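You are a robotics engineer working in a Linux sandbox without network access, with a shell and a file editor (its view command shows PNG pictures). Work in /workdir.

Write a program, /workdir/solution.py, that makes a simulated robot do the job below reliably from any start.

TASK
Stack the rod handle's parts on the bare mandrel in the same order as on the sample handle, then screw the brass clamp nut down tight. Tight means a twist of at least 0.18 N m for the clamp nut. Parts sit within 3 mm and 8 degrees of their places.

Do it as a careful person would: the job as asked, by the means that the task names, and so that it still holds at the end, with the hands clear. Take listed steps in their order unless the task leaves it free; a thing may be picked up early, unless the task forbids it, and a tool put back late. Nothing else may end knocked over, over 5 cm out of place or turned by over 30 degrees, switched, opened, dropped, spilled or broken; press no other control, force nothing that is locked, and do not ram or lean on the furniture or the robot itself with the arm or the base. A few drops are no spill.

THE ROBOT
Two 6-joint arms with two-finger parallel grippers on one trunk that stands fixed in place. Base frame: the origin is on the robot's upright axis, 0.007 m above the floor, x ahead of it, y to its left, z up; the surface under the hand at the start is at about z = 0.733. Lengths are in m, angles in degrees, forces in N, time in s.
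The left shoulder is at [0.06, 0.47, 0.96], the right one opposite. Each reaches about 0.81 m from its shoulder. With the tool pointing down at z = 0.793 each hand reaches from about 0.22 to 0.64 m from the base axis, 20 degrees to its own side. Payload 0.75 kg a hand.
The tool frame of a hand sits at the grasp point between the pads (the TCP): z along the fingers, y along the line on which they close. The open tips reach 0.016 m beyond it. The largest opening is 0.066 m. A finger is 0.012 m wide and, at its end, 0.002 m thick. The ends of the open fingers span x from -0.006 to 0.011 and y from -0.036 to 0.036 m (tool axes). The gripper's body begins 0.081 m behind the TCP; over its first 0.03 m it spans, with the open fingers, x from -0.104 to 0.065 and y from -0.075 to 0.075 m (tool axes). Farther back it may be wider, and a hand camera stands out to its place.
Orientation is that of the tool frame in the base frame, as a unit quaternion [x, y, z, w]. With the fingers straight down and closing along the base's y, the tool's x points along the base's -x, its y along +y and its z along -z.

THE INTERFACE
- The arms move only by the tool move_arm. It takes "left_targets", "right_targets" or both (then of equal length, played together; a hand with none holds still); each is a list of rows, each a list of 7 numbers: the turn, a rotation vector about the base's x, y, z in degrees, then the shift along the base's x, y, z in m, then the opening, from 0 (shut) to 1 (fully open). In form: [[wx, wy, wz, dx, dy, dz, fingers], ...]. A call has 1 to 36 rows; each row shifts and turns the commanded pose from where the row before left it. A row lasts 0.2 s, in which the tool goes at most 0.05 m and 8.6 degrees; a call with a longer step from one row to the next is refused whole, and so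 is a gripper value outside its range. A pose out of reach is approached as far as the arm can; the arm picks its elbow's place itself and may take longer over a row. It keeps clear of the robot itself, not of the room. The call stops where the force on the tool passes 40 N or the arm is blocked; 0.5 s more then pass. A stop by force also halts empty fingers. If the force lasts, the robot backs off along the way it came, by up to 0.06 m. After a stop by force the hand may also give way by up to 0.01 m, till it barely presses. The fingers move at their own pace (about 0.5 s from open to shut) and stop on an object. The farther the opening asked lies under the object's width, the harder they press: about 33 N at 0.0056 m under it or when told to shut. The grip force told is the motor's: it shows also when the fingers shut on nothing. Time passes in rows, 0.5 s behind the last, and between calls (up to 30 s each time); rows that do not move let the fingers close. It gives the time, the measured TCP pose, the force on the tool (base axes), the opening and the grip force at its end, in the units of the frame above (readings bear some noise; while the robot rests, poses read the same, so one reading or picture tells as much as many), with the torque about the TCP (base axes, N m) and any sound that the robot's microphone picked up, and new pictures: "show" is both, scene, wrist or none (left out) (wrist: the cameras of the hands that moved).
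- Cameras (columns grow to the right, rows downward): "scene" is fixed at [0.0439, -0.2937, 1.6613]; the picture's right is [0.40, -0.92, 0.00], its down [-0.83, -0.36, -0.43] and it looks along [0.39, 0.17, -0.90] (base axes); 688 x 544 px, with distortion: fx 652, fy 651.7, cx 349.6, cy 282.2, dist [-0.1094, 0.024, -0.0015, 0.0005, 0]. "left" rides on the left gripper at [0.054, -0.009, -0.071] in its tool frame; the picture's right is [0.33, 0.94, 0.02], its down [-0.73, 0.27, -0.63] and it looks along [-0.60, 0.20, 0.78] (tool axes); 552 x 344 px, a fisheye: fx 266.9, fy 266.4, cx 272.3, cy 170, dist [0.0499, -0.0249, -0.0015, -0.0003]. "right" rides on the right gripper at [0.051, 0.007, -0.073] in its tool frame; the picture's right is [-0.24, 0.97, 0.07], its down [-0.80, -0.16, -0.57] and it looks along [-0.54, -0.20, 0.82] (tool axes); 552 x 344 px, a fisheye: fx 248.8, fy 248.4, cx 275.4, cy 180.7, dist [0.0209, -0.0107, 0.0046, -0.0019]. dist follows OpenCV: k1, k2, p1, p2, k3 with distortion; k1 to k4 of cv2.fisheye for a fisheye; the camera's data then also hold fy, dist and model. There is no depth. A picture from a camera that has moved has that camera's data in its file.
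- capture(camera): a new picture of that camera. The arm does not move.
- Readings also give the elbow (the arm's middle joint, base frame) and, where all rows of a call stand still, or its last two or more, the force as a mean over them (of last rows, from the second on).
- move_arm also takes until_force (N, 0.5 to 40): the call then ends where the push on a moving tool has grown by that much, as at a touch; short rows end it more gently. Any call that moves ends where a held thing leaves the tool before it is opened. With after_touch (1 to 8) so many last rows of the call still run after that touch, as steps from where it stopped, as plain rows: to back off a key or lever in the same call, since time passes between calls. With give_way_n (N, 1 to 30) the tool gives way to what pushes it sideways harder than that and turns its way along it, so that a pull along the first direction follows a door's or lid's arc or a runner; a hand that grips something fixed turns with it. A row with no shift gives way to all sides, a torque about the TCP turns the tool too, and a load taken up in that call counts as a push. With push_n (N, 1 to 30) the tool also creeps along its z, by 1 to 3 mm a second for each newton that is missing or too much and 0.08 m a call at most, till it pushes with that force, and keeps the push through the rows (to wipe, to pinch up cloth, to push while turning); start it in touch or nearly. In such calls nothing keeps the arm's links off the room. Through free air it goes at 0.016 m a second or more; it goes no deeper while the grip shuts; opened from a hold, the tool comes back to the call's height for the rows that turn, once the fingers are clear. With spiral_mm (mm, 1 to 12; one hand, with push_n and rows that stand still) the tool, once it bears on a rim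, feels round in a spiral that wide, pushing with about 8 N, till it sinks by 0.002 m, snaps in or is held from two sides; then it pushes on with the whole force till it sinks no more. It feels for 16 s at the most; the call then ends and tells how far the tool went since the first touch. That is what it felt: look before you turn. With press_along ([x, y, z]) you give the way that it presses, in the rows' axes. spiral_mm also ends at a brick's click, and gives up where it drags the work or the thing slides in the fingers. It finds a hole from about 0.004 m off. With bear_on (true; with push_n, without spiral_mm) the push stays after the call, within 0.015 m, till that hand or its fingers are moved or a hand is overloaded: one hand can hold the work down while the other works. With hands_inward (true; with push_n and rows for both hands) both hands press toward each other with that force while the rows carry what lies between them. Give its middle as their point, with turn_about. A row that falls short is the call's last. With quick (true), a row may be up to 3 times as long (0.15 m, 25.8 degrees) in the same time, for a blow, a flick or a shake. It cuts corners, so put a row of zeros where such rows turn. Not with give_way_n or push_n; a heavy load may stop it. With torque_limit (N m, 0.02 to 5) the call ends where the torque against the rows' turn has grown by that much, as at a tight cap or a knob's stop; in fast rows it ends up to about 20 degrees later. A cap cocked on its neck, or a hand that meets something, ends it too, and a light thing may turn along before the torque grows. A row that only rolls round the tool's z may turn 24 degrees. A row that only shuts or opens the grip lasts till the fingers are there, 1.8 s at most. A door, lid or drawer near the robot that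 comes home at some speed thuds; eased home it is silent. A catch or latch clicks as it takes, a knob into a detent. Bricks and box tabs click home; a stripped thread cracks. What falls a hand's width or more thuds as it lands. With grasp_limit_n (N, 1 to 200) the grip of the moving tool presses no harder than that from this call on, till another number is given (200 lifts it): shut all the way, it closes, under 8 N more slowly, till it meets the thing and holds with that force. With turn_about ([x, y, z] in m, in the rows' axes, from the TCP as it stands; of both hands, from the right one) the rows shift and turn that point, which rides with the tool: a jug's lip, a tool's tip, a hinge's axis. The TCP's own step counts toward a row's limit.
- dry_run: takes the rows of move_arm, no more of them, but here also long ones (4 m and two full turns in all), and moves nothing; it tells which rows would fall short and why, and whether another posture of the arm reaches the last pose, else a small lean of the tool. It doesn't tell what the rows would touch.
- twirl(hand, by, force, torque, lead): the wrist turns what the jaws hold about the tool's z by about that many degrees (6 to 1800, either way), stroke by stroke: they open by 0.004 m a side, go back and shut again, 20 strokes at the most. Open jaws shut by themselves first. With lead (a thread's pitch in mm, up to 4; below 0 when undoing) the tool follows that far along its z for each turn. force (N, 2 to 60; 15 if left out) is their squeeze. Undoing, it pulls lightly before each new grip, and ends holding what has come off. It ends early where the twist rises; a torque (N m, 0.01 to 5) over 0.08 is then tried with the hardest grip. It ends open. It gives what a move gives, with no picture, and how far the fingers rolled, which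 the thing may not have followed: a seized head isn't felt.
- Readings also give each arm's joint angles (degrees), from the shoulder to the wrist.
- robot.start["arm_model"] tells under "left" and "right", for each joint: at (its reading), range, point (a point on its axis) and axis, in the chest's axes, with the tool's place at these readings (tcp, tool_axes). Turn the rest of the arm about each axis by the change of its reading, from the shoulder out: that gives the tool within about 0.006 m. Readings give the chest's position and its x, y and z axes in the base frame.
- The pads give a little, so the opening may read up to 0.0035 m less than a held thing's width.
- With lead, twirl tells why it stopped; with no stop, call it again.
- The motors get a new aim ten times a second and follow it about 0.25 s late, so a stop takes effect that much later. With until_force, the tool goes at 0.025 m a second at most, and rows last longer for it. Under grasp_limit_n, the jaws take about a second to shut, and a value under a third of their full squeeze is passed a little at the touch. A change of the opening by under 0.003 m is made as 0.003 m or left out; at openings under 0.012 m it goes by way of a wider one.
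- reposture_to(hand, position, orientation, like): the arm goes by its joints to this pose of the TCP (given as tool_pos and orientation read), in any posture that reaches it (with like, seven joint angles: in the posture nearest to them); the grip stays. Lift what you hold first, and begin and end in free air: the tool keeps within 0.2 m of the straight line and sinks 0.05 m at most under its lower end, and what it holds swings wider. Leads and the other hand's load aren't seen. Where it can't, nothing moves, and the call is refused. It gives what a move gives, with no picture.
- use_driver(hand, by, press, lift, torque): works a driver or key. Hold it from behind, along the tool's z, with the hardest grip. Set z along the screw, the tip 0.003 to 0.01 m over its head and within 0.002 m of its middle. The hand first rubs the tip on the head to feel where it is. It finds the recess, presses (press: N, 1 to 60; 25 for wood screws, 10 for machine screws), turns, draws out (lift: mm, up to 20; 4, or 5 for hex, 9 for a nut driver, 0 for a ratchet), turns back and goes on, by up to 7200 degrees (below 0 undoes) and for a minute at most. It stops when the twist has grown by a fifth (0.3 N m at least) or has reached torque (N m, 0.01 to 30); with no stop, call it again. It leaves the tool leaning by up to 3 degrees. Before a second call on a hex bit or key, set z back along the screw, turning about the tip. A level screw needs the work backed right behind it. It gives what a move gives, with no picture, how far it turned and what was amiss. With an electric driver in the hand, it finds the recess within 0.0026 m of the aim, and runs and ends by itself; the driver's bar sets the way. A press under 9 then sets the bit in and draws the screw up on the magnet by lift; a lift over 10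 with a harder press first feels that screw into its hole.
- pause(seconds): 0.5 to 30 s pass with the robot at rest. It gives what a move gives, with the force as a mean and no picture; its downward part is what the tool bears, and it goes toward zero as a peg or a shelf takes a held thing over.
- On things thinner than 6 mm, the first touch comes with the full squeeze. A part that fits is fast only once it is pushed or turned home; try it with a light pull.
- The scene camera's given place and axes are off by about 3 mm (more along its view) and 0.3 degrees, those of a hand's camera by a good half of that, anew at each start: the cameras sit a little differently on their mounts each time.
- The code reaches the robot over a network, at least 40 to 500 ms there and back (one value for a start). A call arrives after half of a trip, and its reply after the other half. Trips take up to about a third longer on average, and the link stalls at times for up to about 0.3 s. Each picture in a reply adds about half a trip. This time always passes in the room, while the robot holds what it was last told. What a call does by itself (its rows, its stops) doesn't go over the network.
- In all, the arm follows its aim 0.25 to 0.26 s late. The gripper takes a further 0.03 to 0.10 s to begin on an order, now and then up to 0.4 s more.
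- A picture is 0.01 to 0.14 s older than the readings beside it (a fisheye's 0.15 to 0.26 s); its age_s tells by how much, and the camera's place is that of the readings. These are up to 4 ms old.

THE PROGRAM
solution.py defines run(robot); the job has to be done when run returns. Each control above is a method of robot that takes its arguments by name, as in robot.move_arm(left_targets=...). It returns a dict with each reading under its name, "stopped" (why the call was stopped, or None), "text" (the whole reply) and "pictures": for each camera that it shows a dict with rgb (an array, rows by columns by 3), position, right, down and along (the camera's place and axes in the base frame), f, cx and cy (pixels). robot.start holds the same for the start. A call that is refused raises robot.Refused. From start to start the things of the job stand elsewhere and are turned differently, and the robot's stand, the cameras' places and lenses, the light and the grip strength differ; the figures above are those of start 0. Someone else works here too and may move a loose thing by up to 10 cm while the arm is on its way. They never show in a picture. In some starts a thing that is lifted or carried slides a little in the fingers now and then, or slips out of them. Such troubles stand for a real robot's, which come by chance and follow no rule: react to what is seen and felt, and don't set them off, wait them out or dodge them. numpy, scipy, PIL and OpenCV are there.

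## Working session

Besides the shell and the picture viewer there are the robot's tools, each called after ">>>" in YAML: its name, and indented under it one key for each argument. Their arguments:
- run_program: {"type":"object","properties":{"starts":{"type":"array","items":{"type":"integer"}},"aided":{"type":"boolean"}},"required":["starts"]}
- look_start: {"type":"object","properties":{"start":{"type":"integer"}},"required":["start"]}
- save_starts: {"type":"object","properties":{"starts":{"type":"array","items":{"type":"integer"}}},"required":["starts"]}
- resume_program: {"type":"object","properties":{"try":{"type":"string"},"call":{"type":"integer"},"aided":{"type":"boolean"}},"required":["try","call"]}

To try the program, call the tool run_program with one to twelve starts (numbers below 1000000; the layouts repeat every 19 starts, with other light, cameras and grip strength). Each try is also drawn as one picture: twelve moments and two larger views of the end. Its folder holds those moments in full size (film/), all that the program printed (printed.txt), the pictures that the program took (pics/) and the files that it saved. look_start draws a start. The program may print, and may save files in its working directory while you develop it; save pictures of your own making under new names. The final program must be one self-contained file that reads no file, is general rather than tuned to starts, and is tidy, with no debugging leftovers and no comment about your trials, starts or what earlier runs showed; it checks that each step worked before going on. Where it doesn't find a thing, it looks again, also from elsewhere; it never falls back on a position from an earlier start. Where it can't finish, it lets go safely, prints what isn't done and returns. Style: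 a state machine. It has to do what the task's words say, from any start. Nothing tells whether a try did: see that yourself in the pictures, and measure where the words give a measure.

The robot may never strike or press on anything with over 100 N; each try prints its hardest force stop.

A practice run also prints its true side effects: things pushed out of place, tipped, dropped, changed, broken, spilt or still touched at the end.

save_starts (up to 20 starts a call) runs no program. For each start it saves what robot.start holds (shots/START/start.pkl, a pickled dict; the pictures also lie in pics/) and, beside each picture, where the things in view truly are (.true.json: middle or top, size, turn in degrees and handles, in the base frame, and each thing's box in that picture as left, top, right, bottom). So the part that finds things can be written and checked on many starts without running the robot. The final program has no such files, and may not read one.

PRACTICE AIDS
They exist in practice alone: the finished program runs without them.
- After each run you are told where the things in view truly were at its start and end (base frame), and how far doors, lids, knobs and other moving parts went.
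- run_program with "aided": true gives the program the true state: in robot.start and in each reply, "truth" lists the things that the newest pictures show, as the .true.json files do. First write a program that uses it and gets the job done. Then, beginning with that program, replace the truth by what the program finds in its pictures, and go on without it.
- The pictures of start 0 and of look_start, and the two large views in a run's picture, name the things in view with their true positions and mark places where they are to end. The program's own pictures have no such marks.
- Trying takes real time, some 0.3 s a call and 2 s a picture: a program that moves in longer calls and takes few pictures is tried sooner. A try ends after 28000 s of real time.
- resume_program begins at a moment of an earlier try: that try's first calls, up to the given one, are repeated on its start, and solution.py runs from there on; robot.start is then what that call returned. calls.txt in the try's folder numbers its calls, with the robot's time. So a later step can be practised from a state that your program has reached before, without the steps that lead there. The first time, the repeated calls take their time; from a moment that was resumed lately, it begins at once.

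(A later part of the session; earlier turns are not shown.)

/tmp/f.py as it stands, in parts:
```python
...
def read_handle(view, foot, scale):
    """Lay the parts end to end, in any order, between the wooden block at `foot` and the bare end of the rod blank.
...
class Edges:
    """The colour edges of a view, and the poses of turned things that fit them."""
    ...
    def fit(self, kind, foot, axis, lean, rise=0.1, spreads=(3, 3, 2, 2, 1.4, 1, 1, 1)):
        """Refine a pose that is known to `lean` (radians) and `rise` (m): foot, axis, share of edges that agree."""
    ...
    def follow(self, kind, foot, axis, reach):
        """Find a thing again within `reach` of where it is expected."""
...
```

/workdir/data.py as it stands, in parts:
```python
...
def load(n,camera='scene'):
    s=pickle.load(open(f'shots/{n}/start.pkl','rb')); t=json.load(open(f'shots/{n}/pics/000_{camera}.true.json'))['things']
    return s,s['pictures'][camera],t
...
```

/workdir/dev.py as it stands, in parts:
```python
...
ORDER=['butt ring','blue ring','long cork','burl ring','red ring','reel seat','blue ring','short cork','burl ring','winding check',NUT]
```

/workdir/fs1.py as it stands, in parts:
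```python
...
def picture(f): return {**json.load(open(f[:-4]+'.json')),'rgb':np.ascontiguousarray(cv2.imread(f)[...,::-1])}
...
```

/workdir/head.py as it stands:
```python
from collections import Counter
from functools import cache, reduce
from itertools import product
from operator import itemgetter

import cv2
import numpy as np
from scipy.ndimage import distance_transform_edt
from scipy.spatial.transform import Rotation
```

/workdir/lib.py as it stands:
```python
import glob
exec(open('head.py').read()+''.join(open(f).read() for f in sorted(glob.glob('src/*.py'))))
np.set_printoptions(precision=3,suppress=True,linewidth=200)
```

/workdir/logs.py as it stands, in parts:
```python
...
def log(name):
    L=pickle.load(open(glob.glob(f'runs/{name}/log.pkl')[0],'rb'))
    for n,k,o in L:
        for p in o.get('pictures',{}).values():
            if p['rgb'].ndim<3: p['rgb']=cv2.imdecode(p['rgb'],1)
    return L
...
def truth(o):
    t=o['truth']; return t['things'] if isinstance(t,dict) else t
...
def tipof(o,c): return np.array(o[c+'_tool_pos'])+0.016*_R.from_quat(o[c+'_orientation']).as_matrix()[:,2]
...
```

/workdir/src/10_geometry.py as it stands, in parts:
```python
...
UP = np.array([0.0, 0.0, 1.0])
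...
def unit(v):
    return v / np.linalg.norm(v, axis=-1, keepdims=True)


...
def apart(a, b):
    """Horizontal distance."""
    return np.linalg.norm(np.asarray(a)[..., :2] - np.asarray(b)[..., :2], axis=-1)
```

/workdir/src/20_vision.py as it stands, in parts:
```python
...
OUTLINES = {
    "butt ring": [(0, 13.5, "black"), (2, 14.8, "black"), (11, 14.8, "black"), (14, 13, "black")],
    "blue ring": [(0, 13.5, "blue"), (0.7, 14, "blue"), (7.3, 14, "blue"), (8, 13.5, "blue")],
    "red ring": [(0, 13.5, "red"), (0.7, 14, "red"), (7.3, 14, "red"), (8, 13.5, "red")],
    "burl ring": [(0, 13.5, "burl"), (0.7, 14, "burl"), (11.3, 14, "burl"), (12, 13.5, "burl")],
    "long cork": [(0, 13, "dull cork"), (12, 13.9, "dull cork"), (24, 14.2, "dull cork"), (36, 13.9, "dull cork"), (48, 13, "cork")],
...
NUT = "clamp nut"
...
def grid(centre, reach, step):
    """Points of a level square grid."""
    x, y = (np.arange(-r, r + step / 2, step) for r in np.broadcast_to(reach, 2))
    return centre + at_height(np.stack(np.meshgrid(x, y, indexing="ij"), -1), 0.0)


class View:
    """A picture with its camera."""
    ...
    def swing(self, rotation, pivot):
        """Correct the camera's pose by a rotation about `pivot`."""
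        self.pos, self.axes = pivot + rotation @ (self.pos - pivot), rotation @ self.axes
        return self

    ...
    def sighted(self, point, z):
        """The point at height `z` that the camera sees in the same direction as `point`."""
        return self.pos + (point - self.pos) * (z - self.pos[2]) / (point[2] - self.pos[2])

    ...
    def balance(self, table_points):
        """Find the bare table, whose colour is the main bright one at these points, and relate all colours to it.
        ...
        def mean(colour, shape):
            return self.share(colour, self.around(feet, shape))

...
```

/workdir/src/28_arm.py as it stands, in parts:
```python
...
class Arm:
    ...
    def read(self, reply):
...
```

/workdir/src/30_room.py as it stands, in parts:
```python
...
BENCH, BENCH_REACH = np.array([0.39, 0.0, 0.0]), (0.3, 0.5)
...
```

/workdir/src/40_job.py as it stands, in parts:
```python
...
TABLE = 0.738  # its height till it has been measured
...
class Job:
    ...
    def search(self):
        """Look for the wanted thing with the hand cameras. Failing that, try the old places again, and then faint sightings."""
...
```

View /workdir/v/a.png

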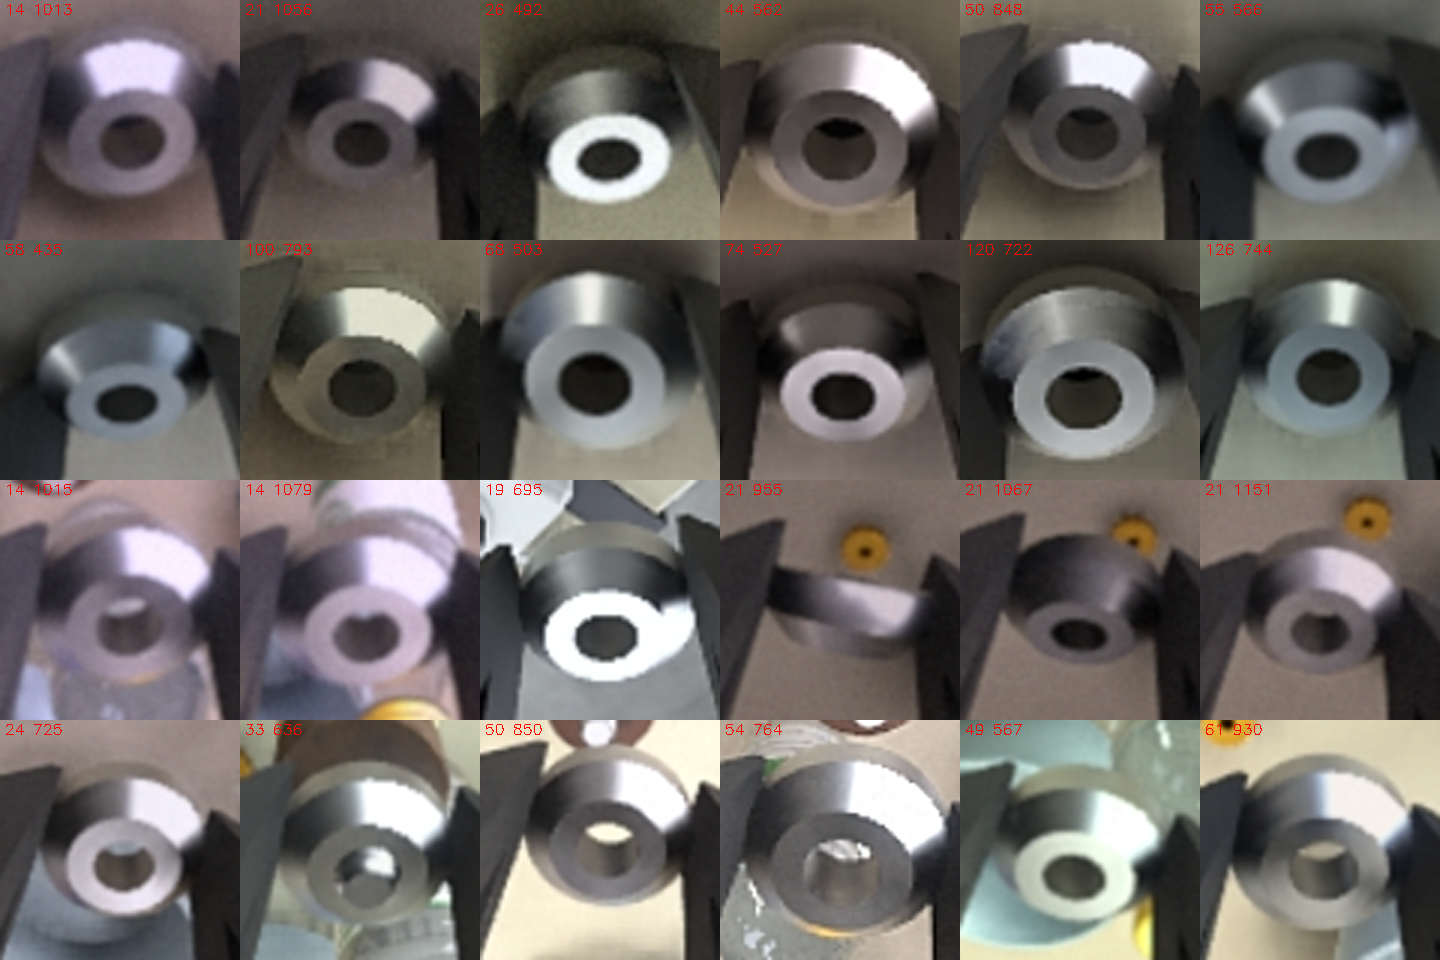

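```bash
cd /workdir && export OMP_NUM_THREADS=1 && sed -n 140,226p src/20_vision.py; cat src/22_sample.py; grep -n '"mirror"\|SHINY' src/*.py | cut -c1-170
```

```text
        self.grey = np.median(tones[(tones[..., 0] < -0.45) & (g > 3.5)], 0) * np.float32([0, 1, 1])

    def density(self, colour):
        mean, spread = np.float32(COLOURS[colour])
        return np.exp(-0.5 * (((self.tones - mean - self.grey * (colour != "table")) / spread) ** 2).sum(-1))

    def share(self, colour, points):
        """How well the picture has this colour at a set of points, from 0 to 1. Points outside it count little."""
        if colour not in self.maps:
            own = self.density(colour)
            rival = sum(self.density(other) for other in RIVALS.get(colour, ()))
            rival = rival + (colour != "table") * 3 * self.density("table")
            self.maps[colour] = np.stack([own / (own + rival + np.float32(0.02)), np.ones_like(own)], -1)
        share, seen = np.moveaxis(self.pick(self.maps[colour], self.project(points)).mean(-2), -1, 0)
        return share / (0.1 + 0.9 * seen)

    def around(self, feet, shape):
        """`shape` placed on each foot, turned so that its x points to the camera."""
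        x = unit(at_height(self.pos - feet, 0.0) + 1e-9)[..., None, :]
        return feet[..., None, :] + shape[:, :1] * x + shape[:, 1:2] * np.cross(UP, x) + shape[:, 2:] * UP

    def cover(self, mask, foot, radius, height):
        """Mark an upright cylinder's pixels in `mask`."""
        rims = np.concatenate([foot + circle(16) * radius + z * UP for z in (0, height)])
        cv2.fillConvexPoly(mask, cv2.convexHull(self.project(rims).round().astype(np.int32)), 1)

    def likeness(self, kind, feet, scale):
        """How well an upright thing of this kind standing at each of `feet` explains the picture."""
        z, r = outline(kind, scale)
        colours = [point[2] for point in OUTLINES[kind]]
        distance = np.linalg.norm(self.pos - feet, axis=-1)
        steep, slant = (self.pos[2] - feet[:, 2]) / distance, apart(self.pos, feet) / distance
        blur = max(0.0025, 2.2 * distance.mean() / self.data["f"])
        before, behind = circle(6, -1.5, 1.5), circle(6, 1.64, 4.64)

        def mean(colour, shape):
            return self.share(colour, self.around(feet, shape))

        def light(shape):
            return self.pick(np.ascontiguousarray(self.tones[..., 0]), self.project(self.around(feet, shape)))

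        if kind == "socket":  # a dark plug on a bright box
            plug, box = (np.concatenate([before * k + z[0] * UP, behind * k + z[-1] * UP]) for k in (0.75 * r[0], 1.7 * r[0]))
            bright = np.sort(light(box))[:, 2:6].mean(-1)
            contrast = bright - np.maximum(np.percentile(light(plug), 85, axis=-1), -0.7)
            return np.tanh(2 * contrast) * np.sqrt(mean("black", plug)) * (1 - 0.5 * mean("table", box))
        face = np.concatenate([circle(10) * (BORE + (r[-1] - BORE) * k) for k in (0.4, 0.7)]) + z[-1] * UP
        area = steep * np.pi * r[-1] ** 2
        inside = area * mean(colours[-1], face)
        deep = np.array([blur / max(steep.mean(), 0.5), blur, 0])
        spill = [mean(colours[0], before * (r[0] + deep) + z[0] * UP),
                 mean(colours[-1], behind * (r.max() + deep) + z[-1] * UP)]
        for i in range(len(z) - 1):
            at = (np.arange(4) + 0.5) / 4
            zs, rs = z[i] + at * (z[i + 1] - z[i]), r[i] + at * (r[i + 1] - r[i])
            band = (r[i] + r[i + 1]) * (slant * (z[i + 1] - z[i]) + np.pi * steep * max(r[i] - r[i + 1] - 0.002, 0))
            inside = inside + band * mean(colours[i], np.concatenate([circle(4, -1.1, 1.1) * b + a * UP for a, b in zip(zs, rs)]))
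            area = area + band
        score = inside / area * (1 - np.mean(spill, 0)) * (1 - 0.3 * np.max(spill, 0))
        if kind != "bottle":
            ground = np.concatenate([before * (r[0] + 2 * deep), behind * (r.max() + 2 * deep) + z[-1] * UP])
            score = score * np.clip(0.3 + 1.1 * mean("table", ground), 0, 1)
        if kind != "stand":
            hole, top = light(circle(4) * BORE * 0.4 + z[-1] * UP).mean(-1), light(face).mean(-1)
            if colours[-1] in ("cork", "silver"):
                score = score * np.clip(0.35 + 2 * (top - hole), 0.2, 1)
            elif colours[-1] == "black":
                score = score * np.clip(0.85 + 2 * (top - hole), 0.4, 1)
            elif kind == "bottle":
                score = score * np.clip(1.2 - 3 * (top - hole), 0.2, 1)
        return score

    def search(self, kind, feet, scale, least=0.3):
        """Places among `feet` where this kind of thing seems to stand, best first, with their scores."""
        feet = feet.reshape(-1, 3)
        z, r = outline(kind, scale)
        feet = feet[self.share(OUTLINES[kind][-1][2], feet[:, None] + circle(3) * 0.72 * r[-1] + z[-1] * UP) > 0.25]
        if not len(feet):
            return []
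        score, found = self.likeness(kind, feet, scale), []
        while score.max() > least and len(found) < 6:
            best = score.argmax()
            near = apart(feet, feet[best]) < 1.5 * r.max()
            weight = np.maximum(score - 0.93 * score[best], 0) * near
            found.append((float(score[best]), weight @ feet / weight.sum()))
            score = score * ~near
        return found


# ---------------------------------------------------------------- the sample handle


def read_handle(view, foot, scale):
    """Lay the parts end to end, in any order, between the wooden block at `foot` and the bare end of the rod blank.

    Returns how well the best stack explains the picture, and its parts from the bottom up.
    """
    steps = sum(OUTLINES[kind][-1][0] for kind in STOCK) // 2  # of 2 mm
    aside = np.cross(UP, unit(at_height(foot - view.pos, 0.0)))
    shift, lean = grid(np.zeros(3), (0.0105, 0.028), 0.0035).reshape(-1, 3, 1)[:, :2].swapaxes(0, 1)
    rises = np.arange(-6, steps + 36)[:, None, None] * 0.002 * (scale * UP + 4 * lean * aside)[:, None, None]
    skin, beyond = (view.project(view.around(foot + shift * aside, shape)[:, None] + rises)
                    for shape in (circle(3, -1.1, 1.1) * 0.0125, circle(2) * 0.019))
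    tones = view.pick(view.tones, skin)
    blends_in = np.exp(-np.square((tones[:, :, 1:2] - view.pick(view.tones, beyond)) / (0.3, 0.08, 0.08)).sum(-1)).min(-1)
    tones = tones - view.grey - np.float32([[[[[shade, 0, 0]]]] for shade in SHADES])
    misfit = {colour: np.log1p(np.square((tones - mean) / (spread + SHADE_SPREAD)).sum(-1) / 4) for colour, (mean, spread) in COLOURS.items()}
    glare = view.pick(view.rgb, skin)[..., 0] > 0.9 * np.percentile(view.rgb[..., 0], 99)
    misfit["dull cork"][:, glare], misfit["silver"][:, glare] = 0.25, 0.8

    @cache
    def summed(kind, colour):
        values = misfit[colour].min(-1) if kind == "blank" else misfit[colour].mean(-1) + 0.6 * blends_in * (kind in STOCK)
        return np.cumsum(np.concatenate(values) - 0.6, 1, np.float32)

    @cache
    def alone(kind, length):
        """The cost of one part of this length, for each line and from each level up."""
        points, count = OUTLINES[kind], rises.shape[1] - length
        marks = [round(length * z / points[-1][0]) for z, _, _ in points]
        bands = [summed(kind, colour)[:, b:b + count] - summed(kind, colour)[:, a:a + count] for (_, _, colour), a, b in zip(points, marks, marks[1:])]
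        return sum(bands) + 15 * (2 * length / points[-1][0] - 1) ** 2

    def options(parts):
        """The ways to begin a stack of `parts`: its cost, its lowest part, that one's length, the rest."""
        for kind in {"sample"} & set(parts) or set(parts) - {"blank"} or parts:
            rest = parts[:parts.index(kind)] + parts[parts.index(kind) + 1:]
            unlikely = 2 * (kind == "winding check" and len(rest) > 1)  # its narrow end is made to meet the blank
            for length in {round(OUTLINES[kind][-1][0] * k / 2) for k in (0.85, 0.93, 1, 1.07, 1.15)}:
                cost = alone(kind, length) + least(rest)[:, length:] + unlikely
                yield np.pad(cost, ((0, 0), (0, length)), constant_values=np.inf), kind, length, rest

    @cache
    def least(parts):
        return reduce(np.minimum, map(first, options(parts))) if parts else 0 * summed("sample", "wood")

    parts, order = ("sample", *STOCK, "blank"), []
    costs = least(parts)[:, :12]
    line, level = np.unravel_index(costs.argmin(), costs.shape)
    while parts:
        _, kind, length, parts = min(options(parts), key=lambda option: option[0][line, level])
        order.append(kind)
        level += length
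    least.cache_clear()
    return 0.4 - float(costs.min()) / steps, order[1:-1]
src/20_vision.py:16:    "mirror": ((-0.12, 0.0, -0.02), (0.35, 0.03, 0.04)),
src/20_vision.py:32:    "reel seat": [(0, 12.5, "mirror"), (8.5, 12.5, "silver"), (13.7, 10, "black"), (38.2, 10, "black"), (41.2, 12.5, "silver"),
src/20_vision.py:53:SHINY = NUT, "reel seat", "winding check"
src/40_job.py:467:        axes = [UP, *self.lying(circle(24))] + [-UP] * (self.kind in SHINY)
src/40_job.py:481:        for arm, (rank, (sign, tilt)), end in product(self.arms.values(), enumerate(RIGHTING), (1,) if self.kind in SHINY else (1, -1)):
src/40_job.py:501:        return agree > (0.38 if self.kind in SHINY else 0.52)
src/40_job.py:600:        if self.kind not in SHINY:  # either end will do
```

```bash
cd /workdir && export OMP_NUM_THREADS=1 && cat > wc2.py <<'E'
from lib import *
import pickle,sys
D=[o for o in pickle.load(open('wc1.pkl','rb')) if o['state']=='grasp'][::2]; K='winding check'
for o in D: o['e']=Edges(View(o['pic']).swing(o['level'],o['p']),o['scale']); o['T']=o['level']@o['A']
np.set_printoptions(precision=1)
def test(out):
    OUTLINES[K]=out; R=[]
    for o in D:
        f,a,ag=o['e'].follow(K,o['p'],UP,0.005); f,a,ag=o['e'].fit(K,f,a,0.2)
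        R.append([ag*100,*((f-o['p'])@o['T']*1000),*np.degrees((a-UP)@o['T'])[:2]])
    R=np.array(R); m=np.median(R,0); print([p[:2] for p in out],'mean agree %.1f'%R[:,0].mean(),m[1:],'mad',np.median(abs(R-m),0)[1:]*1.5,flush=True)
test(OUTLINES[K])
for z1 in (2.5,3,3.5,4):
    for r1 in (7,7.5,8): test([(z1,12,'silver'),(10,r1,'silver')])
E
python wc2.py
```

```text
[(0.7, 12), (10, 8.1)] mean agree 68.3 [ 1.1 -0.2  2.3  1.6  0.2] mad [3.6 1.6 2.2 7.8 1.8]
[(2.5, 12), (10, 7)] mean agree 52.0 [ 3.   0.  -1.4  5.2  1.3] mad [3.2 1.5 3.4 5.2 2.7]
[(2.5, 12), (10, 7.5)] mean agree 62.0 [ 2.  -0.2 -1.5  8.2  0.7] mad [3.8 1.2 2.6 3.4 2.1]
[(2.5, 12), (10, 8)] mean agree 65.7 [-0.3 -0.4  1.   7.5  0.3] mad [2.5 1.1 1.7 2.2 3.7]
[(3, 12), (10, 7)] mean agree 51.5 [ 1.8 -0.2 -0.5  5.6  0.6] mad [4.3 1.4 3.7 4.8 3.4]
[(3, 12), (10, 7.5)] mean agree 60.8 [ 1.6 -0.2 -0.7  6.4  0.5] mad [3.1 1.2 3.3 3.6 1.8]
[(3, 12), (10, 8)] mean agree 68.7 [ 0.  -0.3  0.9  5.2  0.3] mad [2.2 1.1 2.  3.8 2.5]
[(3.5, 12), (10, 7)] mean agree 51.0 [ 1.2 -0.2 -0.2  5.6  0.5] mad [3.5 1.2 3.  4.  2.6]
[(3.5, 12), (10, 7.5)] mean agree 61.8 [ 1.1 -0.3 -0.4  6.   0.3] mad [2.3 1.4 2.9 2.3 2.6]
[(3.5, 12), (10, 8)] mean agree 68.9 [ 0.6 -0.2  0.5  5.   0.4] mad [2.  1.1 1.7 2.6 2.7]
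[(4, 12), (10, 7)] mean agree 51.1 [ 0.4 -0.4  0.2  6.   0.6] mad [2.1 1.1 2.5 1.8 2.4]
[(4, 12), (10, 7.5)] mean agree 61.2 [ 1.1 -0.3 -1.   5.4 -0. ] mad [1.7 1.1 2.6 1.4 2.2]
[(4, 12), (10, 8)] mean agree 70.3 [ 0.2 -0.2  0.2  3.7  0.6] mad [1.3 1.  2.3 2.3 2.2]
```

```bash
cd /workdir && export OMP_NUM_THREADS=1 && python - <<'E'
import json,glob
j=json.load(open(sorted(glob.glob('shots/0/pics/*scene.true.json'))[0])); j=j['things'] if isinstance(j,dict) else j
print([(t['name'],t.get('size')) for t in j if t['name'] in('winding check','mandrel stand','clamp nut','butt ring')])
E
head -11 wc2.py > wc3.py; cp wc3.py wc4.py; cat >> wc3.py <<'E'
for z1 in (4,4.5,5):
    for r1 in (8,8.25,8.5): test([(z1,12,'silver'),(10,r1,'silver')])
E
cat >> wc4.py <<'E'
for z1 in (3.5,4,4.5,5):
    for r1 in (8,8.3): test([(0,12,'mirror'),(z1,12,'silver'),(10,r1,'silver')])
E
python wc3.py > o3.txt & python wc4.py; wait; cat o3.txt
```

```text
[('mandrel stand', [0.093, 0.093, 0.225]), ('butt ring', [0.028, 0.028, 0.013]), ('winding check', [0.022, 0.022, 0.009]), ('clamp nut', [0.027, 0.027, 0.014])]
[(0, 12), (3.5, 12), (10, 8)] mean agree 63.3 [ 0.6 -0.2  1.2  5.5  1. ] mad [2.  1.  2.8 3.9 2.4]
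[(0, 12), (3.5, 12), (10, 8.3)] mean agree 61.9 [-0.2 -0.2  2.1  3.7  0.8] mad [1.9 1.1 3.1 4.9 2.4]
[(0, 12), (4, 12), (10, 8)] mean agree 64.4 [ 0.9 -0.3  0.7  3.8  0.9] mad [1.8 1.  2.8 2.9 2.2]
[(0, 12), (4, 12), (10, 8.3)] mean agree 62.7 [ 0.3 -0.2  1.5  2.3  0.4] mad [1.4 1.  2.5 3.9 1.6]
[(0, 12), (4.5, 12), (10, 8)] mean agree 66.6 [ 1.  -0.3 -0.3  1.9  0.3] mad [1.1 1.  2.  2.3 1.7]
[(0, 12), (4.5, 12), (10, 8.3)] mean agree 65.5 [ 0.9 -0.3  0.8  0.5  0.4] mad [1.3 1.2 2.4 3.2 1.6]
[(0, 12), (5, 12), (10, 8)] mean agree 71.4 [ 1.3 -0.2 -0.5  1.1  0.3] mad [0.9 0.9 2.7 1.2 1.3]
[(0, 12), (5, 12), (10, 8.3)] mean agree 67.5 [ 1.2 -0.3  0.5 -0.2  0.1] mad [1.1 1.1 2.9 2.4 1.6]
[(4, 12), (10, 8)] mean agree 70.3 [ 0.2 -0.2  0.2  3.7  0.6] mad [1.3 1.  2.3 2.3 2.2]
[(4, 12), (10, 8.25)] mean agree 69.9 [ 0.5 -0.4  1.   2.   0.4] mad [1.4 1.2 2.4 3.  1.7]
[(4, 12), (10, 8.5)] mean agree 68.1 [ 0.1 -0.6  1.7  0.5 -0. ] mad [1.3 1.  2.7 2.6 2.3]
[(4.5, 12), (10, 8)] mean agree 71.9 [ 0.8 -0.2 -0.   2.3  0.5] mad [1.2 0.9 2.2 2.3 1.4]
[(4.5, 12), (10, 8.25)] mean agree 71.2 [ 0.8 -0.2  0.4  1.2  0.4] mad [1.3 1.2 1.9 2.2 1.2]
[(4.5, 12), (10, 8.5)] mean agree 69.9 [ 0.7 -0.4  0.8 -0.   0. ] mad [1.1 1.1 2.  2.5 1.2]
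[(5, 12), (10, 8)] mean agree 75.8 [ 1.3 -0.2 -0.5  1.   0.5] mad [1.2 1.2 2.4 1.8 1.3]
[(5, 12), (10, 8.25)] mean agree 73.1 [ 1.  -0.3 -0.   0.9  0.2] mad [1.  1.1 1.9 1.9 0.9]
[(5, 12), (10, 8.5)] mean agree 70.0 [ 1.  -0.2  0.2 -1.  -0.1] mad [1.1 1.2 1.9 2.8 1.1]
```

```bash
cd /workdir && export OMP_NUM_THREADS=1 && head -11 wc2.py > wc3.py; cp wc3.py wc4.py; cat >> wc3.py <<'E'
for z1 in (5.25,5.5,6):
    for r1 in (7.8,8): test([(z1,12,'silver'),(10,r1,'silver')])
E
cat >> wc4.py <<'E'
for z1 in (5,5.5,6):
    for r1 in (7.8,8): test([(0,12,'mirror'),(z1,12,'silver'),(10,r1,'silver')])
E
python wc3.py > o3.txt & python wc4.py; wait; cat o3.txt
```

```text
[(0, 12), (5, 12), (10, 7.8)] mean agree 69.6 [ 1.4 -0.3 -0.7  1.7  0. ] mad [1.2 1.  3.  1.2 1.8]
[(0, 12), (5, 12), (10, 8)] mean agree 71.4 [ 1.3 -0.2 -0.5  1.1  0.3] mad [0.9 0.9 2.7 1.2 1.3]
[(0, 12), (5.5, 12), (10, 7.8)] mean agree 70.4 [ 1.9 -0.3 -1.5  0.8  0.8] mad [1.1 0.7 2.6 1.2 1.4]
[(0, 12), (5.5, 12), (10, 8)] mean agree 71.6 [ 1.8 -0.3 -0.9  0.3  0.5] mad [1.3 0.7 2.6 1.2 1.6]
[(0, 12), (6, 12), (10, 7.8)] mean agree 68.7 [ 2.5 -0.3 -1.8 -0.3  0.2] mad [1.5 0.9 2.8 2.1 1.4]
[(0, 12), (6, 12), (10, 8)] mean agree 69.9 [ 2.3 -0.3 -1.4 -0.5  0.2] mad [1.3 1.  2.4 1.7 1.3]
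[(5.25, 12), (10, 7.8)] mean agree 75.4 [ 1.6 -0.3 -1.   1.1  0.6] mad [1.1 1.2 2.3 1.2 1.6]
[(5.25, 12), (10, 8)] mean agree 77.5 [ 1.5 -0.3 -0.8  0.6  0.2] mad [1.  1.2 2.4 1.1 1.2]
[(5.5, 12), (10, 7.8)] mean agree 76.5 [ 1.9 -0.3 -1.1  0.8  0.4] mad [1.1 1.1 2.5 1.3 1.5]
[(5.5, 12), (10, 8)] mean agree 78.0 [ 1.6 -0.3 -1.1  0.1  0.2] mad [1.2 1.2 2.1 1.3 1. ]
[(6, 12), (10, 7.8)] mean agree 76.0 [ 2.6 -0.4 -1.8 -1.2  0. ] mad [1.4 0.9 2.6 2.2 1.3]
[(6, 12), (10, 8)] mean agree 77.6 [ 2.3 -0.4 -1.5 -0.9 -0. ] mad [1.1 1.1 2.  1.5 0.7]
```

```bash
cd /workdir && ls -t $(grep -l "read_handle" *.py) | head; cat fs1.py; cat ed.py
```

```text
solution.py
final_v3.py
final_v2.py
final_v1.py
t13.py
t12.py
exp3.py
t9.py
from lib import *
import json,time,sys
np.set_printoptions(precision=3,suppress=True)
def note(*a,**k): pass
import lib; lib.note=note
def picture(f): return {**json.load(open(f[:-4]+'.json')),'rgb':np.ascontiguousarray(cv2.imread(f)[...,::-1])}
def job_at(f,stacked=()):
    j=Job.__new__(Job); j.table,j.scale,j.order,j.stacked,j.kind,j.sightings,j.misses,j.things,j.round,j.tried=TABLE,0.955,[],list(stacked),'stand',[],[],[],0,[]
    j.sample=j.stand=j.tip=None
    view,feet=View(picture(f)),grid(BENCH+j.table*UP,BENCH_REACH,0.002); view.balance(grid(BENCH+j.table*UP,(0.15,0.25),0.01)); j.scene=view; j.take_stock(view,feet)
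    side=min(SHOULDER,key=lambda s:apart(SHOULDER[s],j.stand)); j.worker=type('A',(),{'side':side}); j.plumb=np.eye(3); j.way=j.posture(j.stand+MANDREL*j.scale*UP)
    return j
if __name__=='__main__':
  for f,st in [('runs/045_start100/pics/155_scene.png',['butt ring','blue ring'])]+[(f,()) for f in sorted(glob.glob('runs/045_*/pics/004_scene.png')+glob.glob('runs/036_*/pics/004_scene.png'))]:
    try: j=job_at(f,st)
    except Exception as e: print(f,e); continue
    w=j.worker.side; g='left' if w=='right' else 'right'; t=time.time()
    print(f[5:17],w[0],j.way[1],[round(float(j.room.free_spot(g,w,0.043,t_,j.way[1])[0]),3) for t_ in(-20,-10,0,10,20,30)],'own',[round(float(j.room.free_spot(w,w,0.043,t_,j.way[1])[0]),3) for t_ in(-30,30)],round((time.time()-t)/8,1),flush=True)
def sub(f,a,b):
    import glob; f,=glob.glob(f'src/*{f}*')
    s=open(f).read(); assert s.count(a)==1,(f,a,s.count(a)); open(f,'w').write(s.replace(a,b))
def put(f,name,text):
    """replace a whole def by name"""
    import glob,re; f,=glob.glob(f'src/*{f}*'); L=open(f).read().split('\n')
    i,=[k for k,l in enumerate(L) if re.match(rf' *def {name}\(',l)]; ind=len(L[i])-len(L[i].lstrip()); j=i+1
    while j<len(L) and (not L[j].strip() or len(L[j])-len(L[j].lstrip())>ind): j+=1
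    while not L[j-1].strip(): j-=1
    L[i:j]=text.strip('\n').split('\n') if text.strip() else []
    open(f,'w').write('\n'.join(L))
```

```bash
cd /workdir && export OMP_NUM_THREADS=1 && cat t13.py | head -30; cat > wc5.py <<'E'
# scene detection of the winding check with several outlines
from fs1 import *
import re
K='winding check'; C={'old':OUTLINES[K],'cone':[(5.3,12,'silver'),(10,8,'silver')],'full':[(0,12,'mirror'),(5.3,12,'silver'),(10,8,'silver')]}
import pickle
from logs import truth
R={k:[] for k in C}
for f in sorted(glob.glob('runs/0[345]*/log.pkl')):
    d=f[:-8]
    if f<'runs/034' or not glob.glob(d+'/pics/004_scene.png'): continue
    L=pickle.load(open(f,'rb'))
    if L[0][2]['time_s']>1 or 'truth' not in L[3][2]: continue
    t=[t for t in truth(L[3][2]) if t['name']==K]
    if not t: continue
    view,feet=View(picture(d+'/pics/004_scene.png')),grid(BENCH+TABLE*UP,BENCH_REACH,0.002); view.balance(grid(BENCH+TABLE*UP,(0.15,0.25),0.01))
    c=np.array(t[0]['centre']); c=view.sighted(c,TABLE+.005)
    for k,o in C.items():
        OUTLINES[K]=o; F=view.search(K,feet,0.955,0.05)
        R[k].append((max([s for s,p in F if apart(p,c)<.02]+[0]),max([s for s,p in F if apart(p,c)>.02]+[0])))
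for k,r in R.items():
    r=np.array(r); print(k,len(r),'true',np.percentile(r[:,0],[0,10,25,50]),'false',np.percentile(r[:,1],[50,75,90,100]),'lost',(r[:,0]<r[:,1]).sum())
E
python wc5.py
```

```text
from t9 import *; from mont import mont; import lib
S=[s for s in samples() if not s[0].startswith('020')]; ims=[]
src=open('src/22_sample.py').read().replace("        order.append(kind)\n","        order.append(kind); LOG.append((kind[:3],level,length,alone(kind,length)[line,level]/length+0.5,skin[line%len(skin),level],line//len(skin),tones[line,level+1:level+length+1].mean((0,1))))\n")
for i in (7,23,40):
  for force in (0,1):
    LOG=[]; exec(src.replace('else sorted(set(parts))','else [ORDER[-len(parts)]]') if force else src)
    name,v,foot,s=S[i]; ims.append(cv2.resize(v.rgb[:290,160:350,::-1].astype(np.uint8),None,fx=1.5,fy=1.5))
    f=v.search('sample',grid(foot,0.05,0.004),s,0.2)[0][1]; m,o=read_handle(v,f,s)
    print(name,round(m,3),'shade',LOG[0][5],'l',LOG[0][1],*[f'{k}{n*2}:{c:.2f}' for k,l,n,c,*_ in LOG])
    if force: print('    ',*[str(l[6].round(2)) for l in LOG])
    for l in LOG:
        for q in l[4]: cv2.circle(ims[-1],(int((q[0]-160)*1.5),int(q[1]*1.5)),1,(255,0,255),-1)
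mont(ims,6,'v/s.png')
old 59 true [0.28  0.658 0.728 0.786] false [0.496 0.556 0.627 0.74 ] lost 3
cone 59 true [0.286 0.699 0.796 0.844] false [0.501 0.582 0.675 0.756] lost 3
full 59 true [0.283 0.64  0.697 0.778] false [0.492 0.556 0.627 0.729] lost 3
```

```bash
cd /workdir && export OMP_NUM_THREADS=1 && cat > wc6.py <<'E'
from lib import *
import pickle
D=pickle.load(open('wc1.pkl','rb')); K='winding check'
C={'old':OUTLINES[K],'cone':[(5.3,12,'silver'),(10,8,'silver')],'full':[(0,12,'mirror'),(5.3,12,'silver'),(10,8,'silver')]}
for o in D: o['e']=Edges(View(o['pic']).swing(o['level'],o['p']),o['scale']); o['T']=o['level']@o['A']
np.set_printoptions(precision=1)
for k,out in C.items():
    OUTLINES[K]=out; R=[]; held=None
    for o in D:
        if o['state']=='grasp': held=np.zeros(3),UP@o['T']
        if held is None: continue
        f,a,ag=o['e'].follow(K,o['p']+o['T']@held[0],o['T']@held[1],0.004); new=(f-o['p'])@o['T'],a@o['T']
        if o['state']!='grasp':
            s=unit(f-o['e'].view.pos)@o['T']; R.append([ag*100,np.linalg.norm(np.cross(new[0]-held[0],s))*1000,abs((new[0]-held[0])@s)*1000,*abs(np.degrees(new[1]-held[1])[:2])])
        held=new
    R=np.array(R); print(k,'agree',np.percentile(R[:,0],[3,10,50]),*[np.percentile(R[:,j],[50,75,90]) for j in (1,2,3,4)])
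E
python wc6.py > o3.txt &
cat > wc7.py <<'E'
from lib import *
from logs import *
import re
num=lambda s:[float(x) for x in re.findall(r'-?\d+\.?\d*',s)]
K='winding check'; ORDER=['butt ring','blue ring','long cork','burl ring','red ring','reel seat','blue ring','short cork','burl ring','winding check']
C={'old':OUTLINES[K],'cone':[(5.3,12,'silver'),(10,8,'silver')],'full':[(0,12,'mirror'),(5.3,12,'silver'),(10,8,'silver')]}; R={k:[] for k in C}
for f in sorted(glob.glob('runs/0[45]*/notes.txt')):
    if f<'runs/043': continue
    run=f[5:-10]; T=[l for l in open(f) if re.match(r'\d+ sample \[',l)]
    if not T: continue
    L=log(run); S=pickle.load(open(f'runs/{run}/snaps.pkl','rb'))
    for l in T:
        v=num(l); i=int(v[0]); s=S[max(k for k in S if k[0]<i)]; o=L[i][2]; side,=o['pictures']; foot=np.array(v[1:4])/1000
        view=View(o['pictures'][side]).swing(s['arms'][side]['level'],tipof(o,side)); view.balance(grid(foot-[.06,0.06,0],0.12,0.01))
        for k,out in C.items():
            OUTLINES[K]=out; sc,order=read_handle(view,foot,s['scale']); R[k].append((sc,order==ORDER))
for k,r in R.items(): r=np.array(r); print(k,len(r),r[:,1].sum(),np.percentile(r[:,0],[0,10,50]))
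E
python wc7.py; wait; cat o3.txt
```

```text
old 64 63.0 [0.24  0.462 0.56 ]
cone 64 62.0 [0.245 0.459 0.552]
full 64 63.0 [0.252 0.464 0.561]
old agree [52.7 60.4 72.7] [0.4 0.5 0.8] [0.7 1.5 2.5] [0.7 2.  4.2] [0.4 0.8 1.4]
cone agree [51.7 67.1 76.6] [0.3 0.5 0.7] [0.5 0.8 1.5] [0.7 1.5 2.3] [0.4 0.8 1.2]
full agree [65.3 68.3 76.9] [0.3 0.5 0.7] [0.4 0.9 1.5] [0.7 1.4 2.7] [0.3 0.6 1. ]
```

```bash
cd /workdir && export OMP_NUM_THREADS=1 && cat > al1.py <<'E'
from lib import *
from logs import *
import re
num=lambda s:[float(x) for x in re.findall(r'-?\d+\.?\d*(?:e[-+]\d+)?',s)]
OUT={}
for f in sorted(glob.glob('runs/0[345]*/notes.txt')):
    if f<'runs/034': continue
    run=f[5:-10]; T=open(f).read().split('\n')
    try: L=pickle.load(open(f'runs/{run}/log.pkl','rb')); S=pickle.load(open(f'runs/{run}/snaps.pkl','rb'))
    except Exception: continue
    G={}; last=None
    for l in T:
        if not(' held [' in l or ' IN [' in l or 'STOPPED' in l): continue
        v=num(l); i=int(v[0]); k=max(k for k in S if k[0]<i); s=S[k]
        if k[1]!='thread': continue
        g=G.setdefault(k[0],dict(kind=s['kind'],tries=[]))
        if 'held' in l:
            A=s['plumb']@Rotation.from_quat(L[i][2][s['worker']+'_orientation']).as_matrix(); a=np.radians(v[4:6]); a=np.r_[a,np.sqrt(1-a@a)]@A
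            last=np.r_[v[1:4],np.degrees(np.arctan2(a[0],-a[2])),v[6]]
            if g['tries'] and g['tries'][-1]['after'] is None: g['tries'][-1]['after']=last
        else: g['tries'].append(dict(i=i,hit='IN' in l,r=np.array(v[1:4]),sole=v[4],before=last,after=None))
    OUT[run]=list(G.values())
pickle.dump(OUT,open('al1.pkl','wb'))
E
python al1.py; cat > al2.py <<'E'
import pickle,numpy as np
np.set_printoptions(precision=1,suppress=True)
O=pickle.load(open('al1.pkl','rb')); R=[]; H=[]
for run,G in O.items():
    for g in G:
        T=g['tries']
        if g['kind'] in('winding check','clamp nut') or not T: continue
        ab=lambda t:t['r'][0]-0.6*t['sole']
        for t in T:
            if t['after'] is None: continue
            d=t['after'][3]-t['before'][3]
            if t['hit']: H.append(d)
            else: R.append((d,ab(T[-1])-ab(t) if T[-1]['hit'] else np.nan,t['r'][2],t['after'][2]-t['before'][2],run,t['i'],g['kind']))
print('hits turn',np.percentile(np.abs(H),[50,75,90,95,99]),len(H))
A=np.array([r[:4] for r in R])
for a,b in zip([-99,-4,-2,-1.2,-.6,.6,1.2,2,4],[-4,-2,-1.2,-.6,.6,1.2,2,4,99]):
    m=A[(A[:,0]>=a)&(A[:,0]<b)]; x=m[~np.isnan(m[:,1]),1]; print(a,b,len(m),'needed shift',len(x),np.percentile(x,[10,25,50,75,90]) if len(x) else '','z',np.percentile(m[:,2],[10,50,90]))
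print('deep stops'); 
for r in R:
    if r[2]<-3.5: print(np.array(r[:4]),*r[4:],end=' | ')
E
python al2.py
```

```text
hits turn [0.4 0.9 1.6 2.4 3.9] 477
-99 -4 15 needed shift 12 [-4.4 -2.3 -1.4 -0.5 -0.4] z [-6.6 -2.1  3.1]
-4 -2 12 needed shift 9 [-2.5 -2.1 -1.8 -0.7 -0.3] z [-4.1 -0.9  1. ]
-2 -1.2 8 needed shift 8 [-2.5 -2.  -1.   0.   1.5] z [-2.4 -0.4  2. ]
-1.2 -0.6 26 needed shift 19 [-2.2 -1.5 -0.9 -0.5  0.2] z [-1.7 -0.3  0.7]
-0.6 0.6 418 needed shift 312 [-2.2 -1.3 -0.5  0.6  1.3] z [-2.  -0.2  1.8]
0.6 1.2 31 needed shift 23 [-1.8 -0.2  0.6  1.2  1.9] z [-5.  -0.5  2.2]
1.2 2 10 needed shift 8 [-2.  -0.1  1.4  2.4  5.2] z [-4.4 -1.9  1. ]
2 4 4 needed shift 1 [0. 0. 0. 0. 0.] z [-2.5 -0.8  1.1]
4 99 2 needed shift 1 [0.4 0.4 0.4 0.4 0.4] z [-2.3 -1.5 -0.8]
deep stops
[ 1.   2.3 -4.8 -0.6] 034_start11 121 blue ring | [ 0.   2.2 -5.3 -0.1] 034_start11 196 long cork | [ 0.9  1.9 -5.2  0. ] 034_start11 272 burl ring | [-0.1  0.3 -5.3  0.2] 034_start11 282 burl ring | [ 0.1  1.6 -4.5 -0.4] 034_start11 365 red ring | [-0.1  2.2 -4.9  0.4] 034_start11 448 reel seat | [ 1.1  1.8 -5.   0.2] 034_start11 552 blue ring | [-0.   1.4 -4.9  0.1] 034_start11 594 short cork | [ 0.3  2.1 -4.9  0.2] 034_start11 635 burl ring | [ 0.7 -0.3 -4.4 -0.3] 034_start12 125 butt ring | [ 0.3  3.7 -4.6 -0.6] 034_start12 418 burl ring | [-8.4 -1.3 -4.9 -1. ] 034_start17 293 short cork | [ 0.6 -0.2 -5.  -0.1] 034_start4 220 blue ring | [-1.9  2.7 -5.  -0.3] 034_start6 439 reel seat | [ 1.5  1.6 -4.2 -0.8] 034_start6 651 burl ring | [ 0.   0.6 -3.8  0.4] 034_start8 256 long cork | [ 0.7  nan -5.1 -1. ] 035_start17 39 butt ring | [-8.9  nan -6.   1.8] 035_start17 344 red ring | [-3.3  nan -4.3 -0.2] 035_start23 507 reel seat | [ 0.1  nan -4.1  0.1] 035_start23 518 reel seat | [ 0.1  nan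 -4.1  0. ] 035_start23 528 reel seat | [ 0.1  nan -4.1 -0.2] 035_start23 539 reel seat | [ 0.2  nan -4.3  0. ] 035_start23 550 reel seat | [-0.2  nan -4.3  0.1] 035_start23 564 reel seat | [ 0.2  nan -4.3 -0.3] 035_start23 575 reel seat | [-0.   nan -4.6  0.1] 035_start23 589 reel seat | [ 0.   nan -4.6 -0.1] 035_start23 600 reel seat | [ -0.5   0.8 -10.1   0. ] 035_start27 215 butt ring | [ 0.5 -1.9 -4.1  0. ] 036_start14 184 butt ring | [ 1.3 -0.3 -5.7  0.4] 036_start14 799 blue ring | [  0.1  -0.6 -11.   -0.3] 036_start20 358 reel seat | [  0.    0.  -11.2  -0.6] 036_start20 574 short cork | [-10.4   nan  -7.    0.4] 036_start26 107 blue ring | [-2.8  nan -9.5  0.3] 043_start49 518 burl ring | [ 0.1  nan -7.9  0.2] 043_start49 579 burl ring | [-0.2  nan -8.2  0.3] 043_start49 821 burl ring | [-0.1  2.7 -8.  -0.1] 043_start49 953 burl ring | [ 0.1  nan -9.5 -1.5] 043_start54 99 butt ring | [ 0.1  0.8 -9.   0. ] 043_start54 653 short cork | [ 0.2  0.  -3.9  0. ] 044_start41 330 long cork | [-0.  -0.1 -3.7  0.3] 044_start41 341 long cork | [-1.  -1.3 -9.2 -1.7] 044_start61 141 butt ring | [-6.7 -0.5 -7.9 -1.3] 048_start73 256 long cork | [ 0.3  3.9 -4.1  0.2] 055_start128 160 butt ring | 
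```

```bash
cd /workdir && export OMP_NUM_THREADS=1 && cat > al3.py <<'E'
from lib import *
import pickle
O=pickle.load(open('al1.pkl','rb')); X=grid(np.zeros(3),0.004,0.00025)
bell=lambda m,s:np.exp(-0.5*(((X[...,:2]-np.array(m)[:2])/s)**2).sum(-1))
blur=lambda b,sx,sy:cv2.GaussianBlur(b,(0,0),sigmaX=sy*4,sigmaY=sx*4)
def ev(P,runs):
    ll=n=0
    vary=lambda b:blur(b,P['gx'],P['gy'])+P['tail']*blur(b,2.2,0.9)
    for run in runs:
        base=bell([P['mx']/1e3,0],[P['px']/1e3,P['py']/1e3]); usual=base; first=True
        for g in O[run]:
            e=np.ones_like(usual)
            for t in g['tries']:
                if first: first=False; continue
                r=t['r']/1000; hit=r[2]<-0.0045 and t['hit']!=(g['kind']==NUT)
                ch=0.01+P['top']*bell(r,[P['wx']/1e3,P['wy']/1e3]); b=vary(usual)*e; p=(b*ch).sum()/b.sum()
                ll+=np.log(p if hit else 1-p); n+=1; e=e*(ch if hit else 1-ch)
                if not hit and t['after'] is not None and g['kind']!='winding check': e=e*(1+P['cue']*np.tanh((t['after'][3]-t['before'][3])/P['deg'])*np.tanh((X[...,0]-r[0])/0.0007))
            usual=blur(usual*vary(e),P['drift'],P['drift']*.6); usual=usual/usual.max()+P['floor']*base
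    return ll,n
runs=[r for r in O if r>='043' and sum(len(g['tries']) for g in O[r])>8]
P=dict(mx=0.01,px=1,py=.6,gx=.4,gy=.3,tail=.1,top=.8,wx=1.1,wy=1.1,cue=.7,deg=1.5,drift=.2,floor=.03)
best,n=ev(P,runs); print(len(runs),n,best)
for k in P:
    out=[]
    for f in (.5,.75,1.3,2):
        v=P[k]*f if k!='mx' else {.5:-.6,.75:-.3,1.3:.3,2:.6}[f]
        if k in('top','cue'): v=min(v,.97)
        out.append(f'{v:.2f}:{ev({**P,k:v},runs)[0]-best:+.1f}')
    print(k,*out)
E
python al3.py
```

```text
30 564 -345.52087559543895
mx -0.60:-1.1 -0.30:+0.6 0.30:-2.6 0.60:-7.1
px 0.50:+6.8 0.75:+4.0 1.30:-5.6 2.00:-18.3
py 0.30:+7.5 0.45:+4.0 0.78:-5.2 1.20:-17.5
gx 0.20:+4.3 0.30:+2.5 0.52:-4.1 0.80:-18.2
gy 0.15:+3.5 0.22:+2.0 0.39:-3.2 0.60:-13.6
tail 0.05:+4.5 0.08:+2.3 0.13:-2.7 0.20:-8.8
top 0.40:-142.8 0.60:-52.8 0.97:+26.6 0.97:+26.6
wx 0.55:-64.6 0.83:-18.5 1.43:+9.1 2.20:+13.3
wy 0.55:-49.7 0.83:-14.2 1.43:+7.8 2.20:+13.9
cue 0.35:-1.1 0.52:-0.4 0.91:+0.2 0.97:+0.3
deg 0.75:-0.1 1.12:+0.1 1.95:-0.2 3.00:-0.7
drift 0.10:+3.5 0.15:+2.2 0.26:-3.1 0.40:-12.9
floor 0.01:+0.9 0.02:+0.5 0.04:-0.6 0.06:-1.8
```

```bash
cd /workdir && export OMP_NUM_THREADS=1 && sed -n '1,/^runs=/p' al3.py > al4.py && cat >> al4.py <<'E'
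import sys
if sys.argv[1]=='all': runs=[r for r in O if sum(len(g['tries']) for g in O[r])>8]
P=dict(mx=0.0,px=.7,py=.4,gx=.4,gy=.2,tail=.1,top=.95,wx=1.1,wy=1.1,cue=.7,deg=1.5,drift=.15,floor=.03)
best,n=ev(P,runs)
for it in range(5):
    for k in P:
        for f in (.75,1.3):
            v=P[k]*f if k!='mx' else P[k]+np.log(f)*.5
            if k in('top','cue'): v=min(v,.97)
            l=ev({**P,k:v},runs)[0]
            if l>best+.15: best=l; P[k]=v; break
print(n,round(best,1),{k:round(float(v),2) for k,v in P.items()})
E
python al4.py all > o3.txt & python al4.py new; wait; cat o3.txt
```

```text
564 -296.1 {'mx': -0.43, 'px': 0.89, 'py': 0.09, 'gx': 0.17, 'gy': 0.08, 'tail': 0.03, 'top': 0.97, 'wx': 1.1, 'wy': 1.1, 'cue': 0.91, 'deg': 0.84, 'drift': 0.08, 'floor': 0.09}
1230 -650.7 {'mx': -0.43, 'px': 0.91, 'py': 0.23, 'gx': 0.13, 'gy': 0.08, 'tail': 0.04, 'top': 0.97, 'wx': 1.1, 'wy': 0.83, 'cue': 0.91, 'deg': 1.12, 'drift': 0.08, 'floor': 0.03}
```

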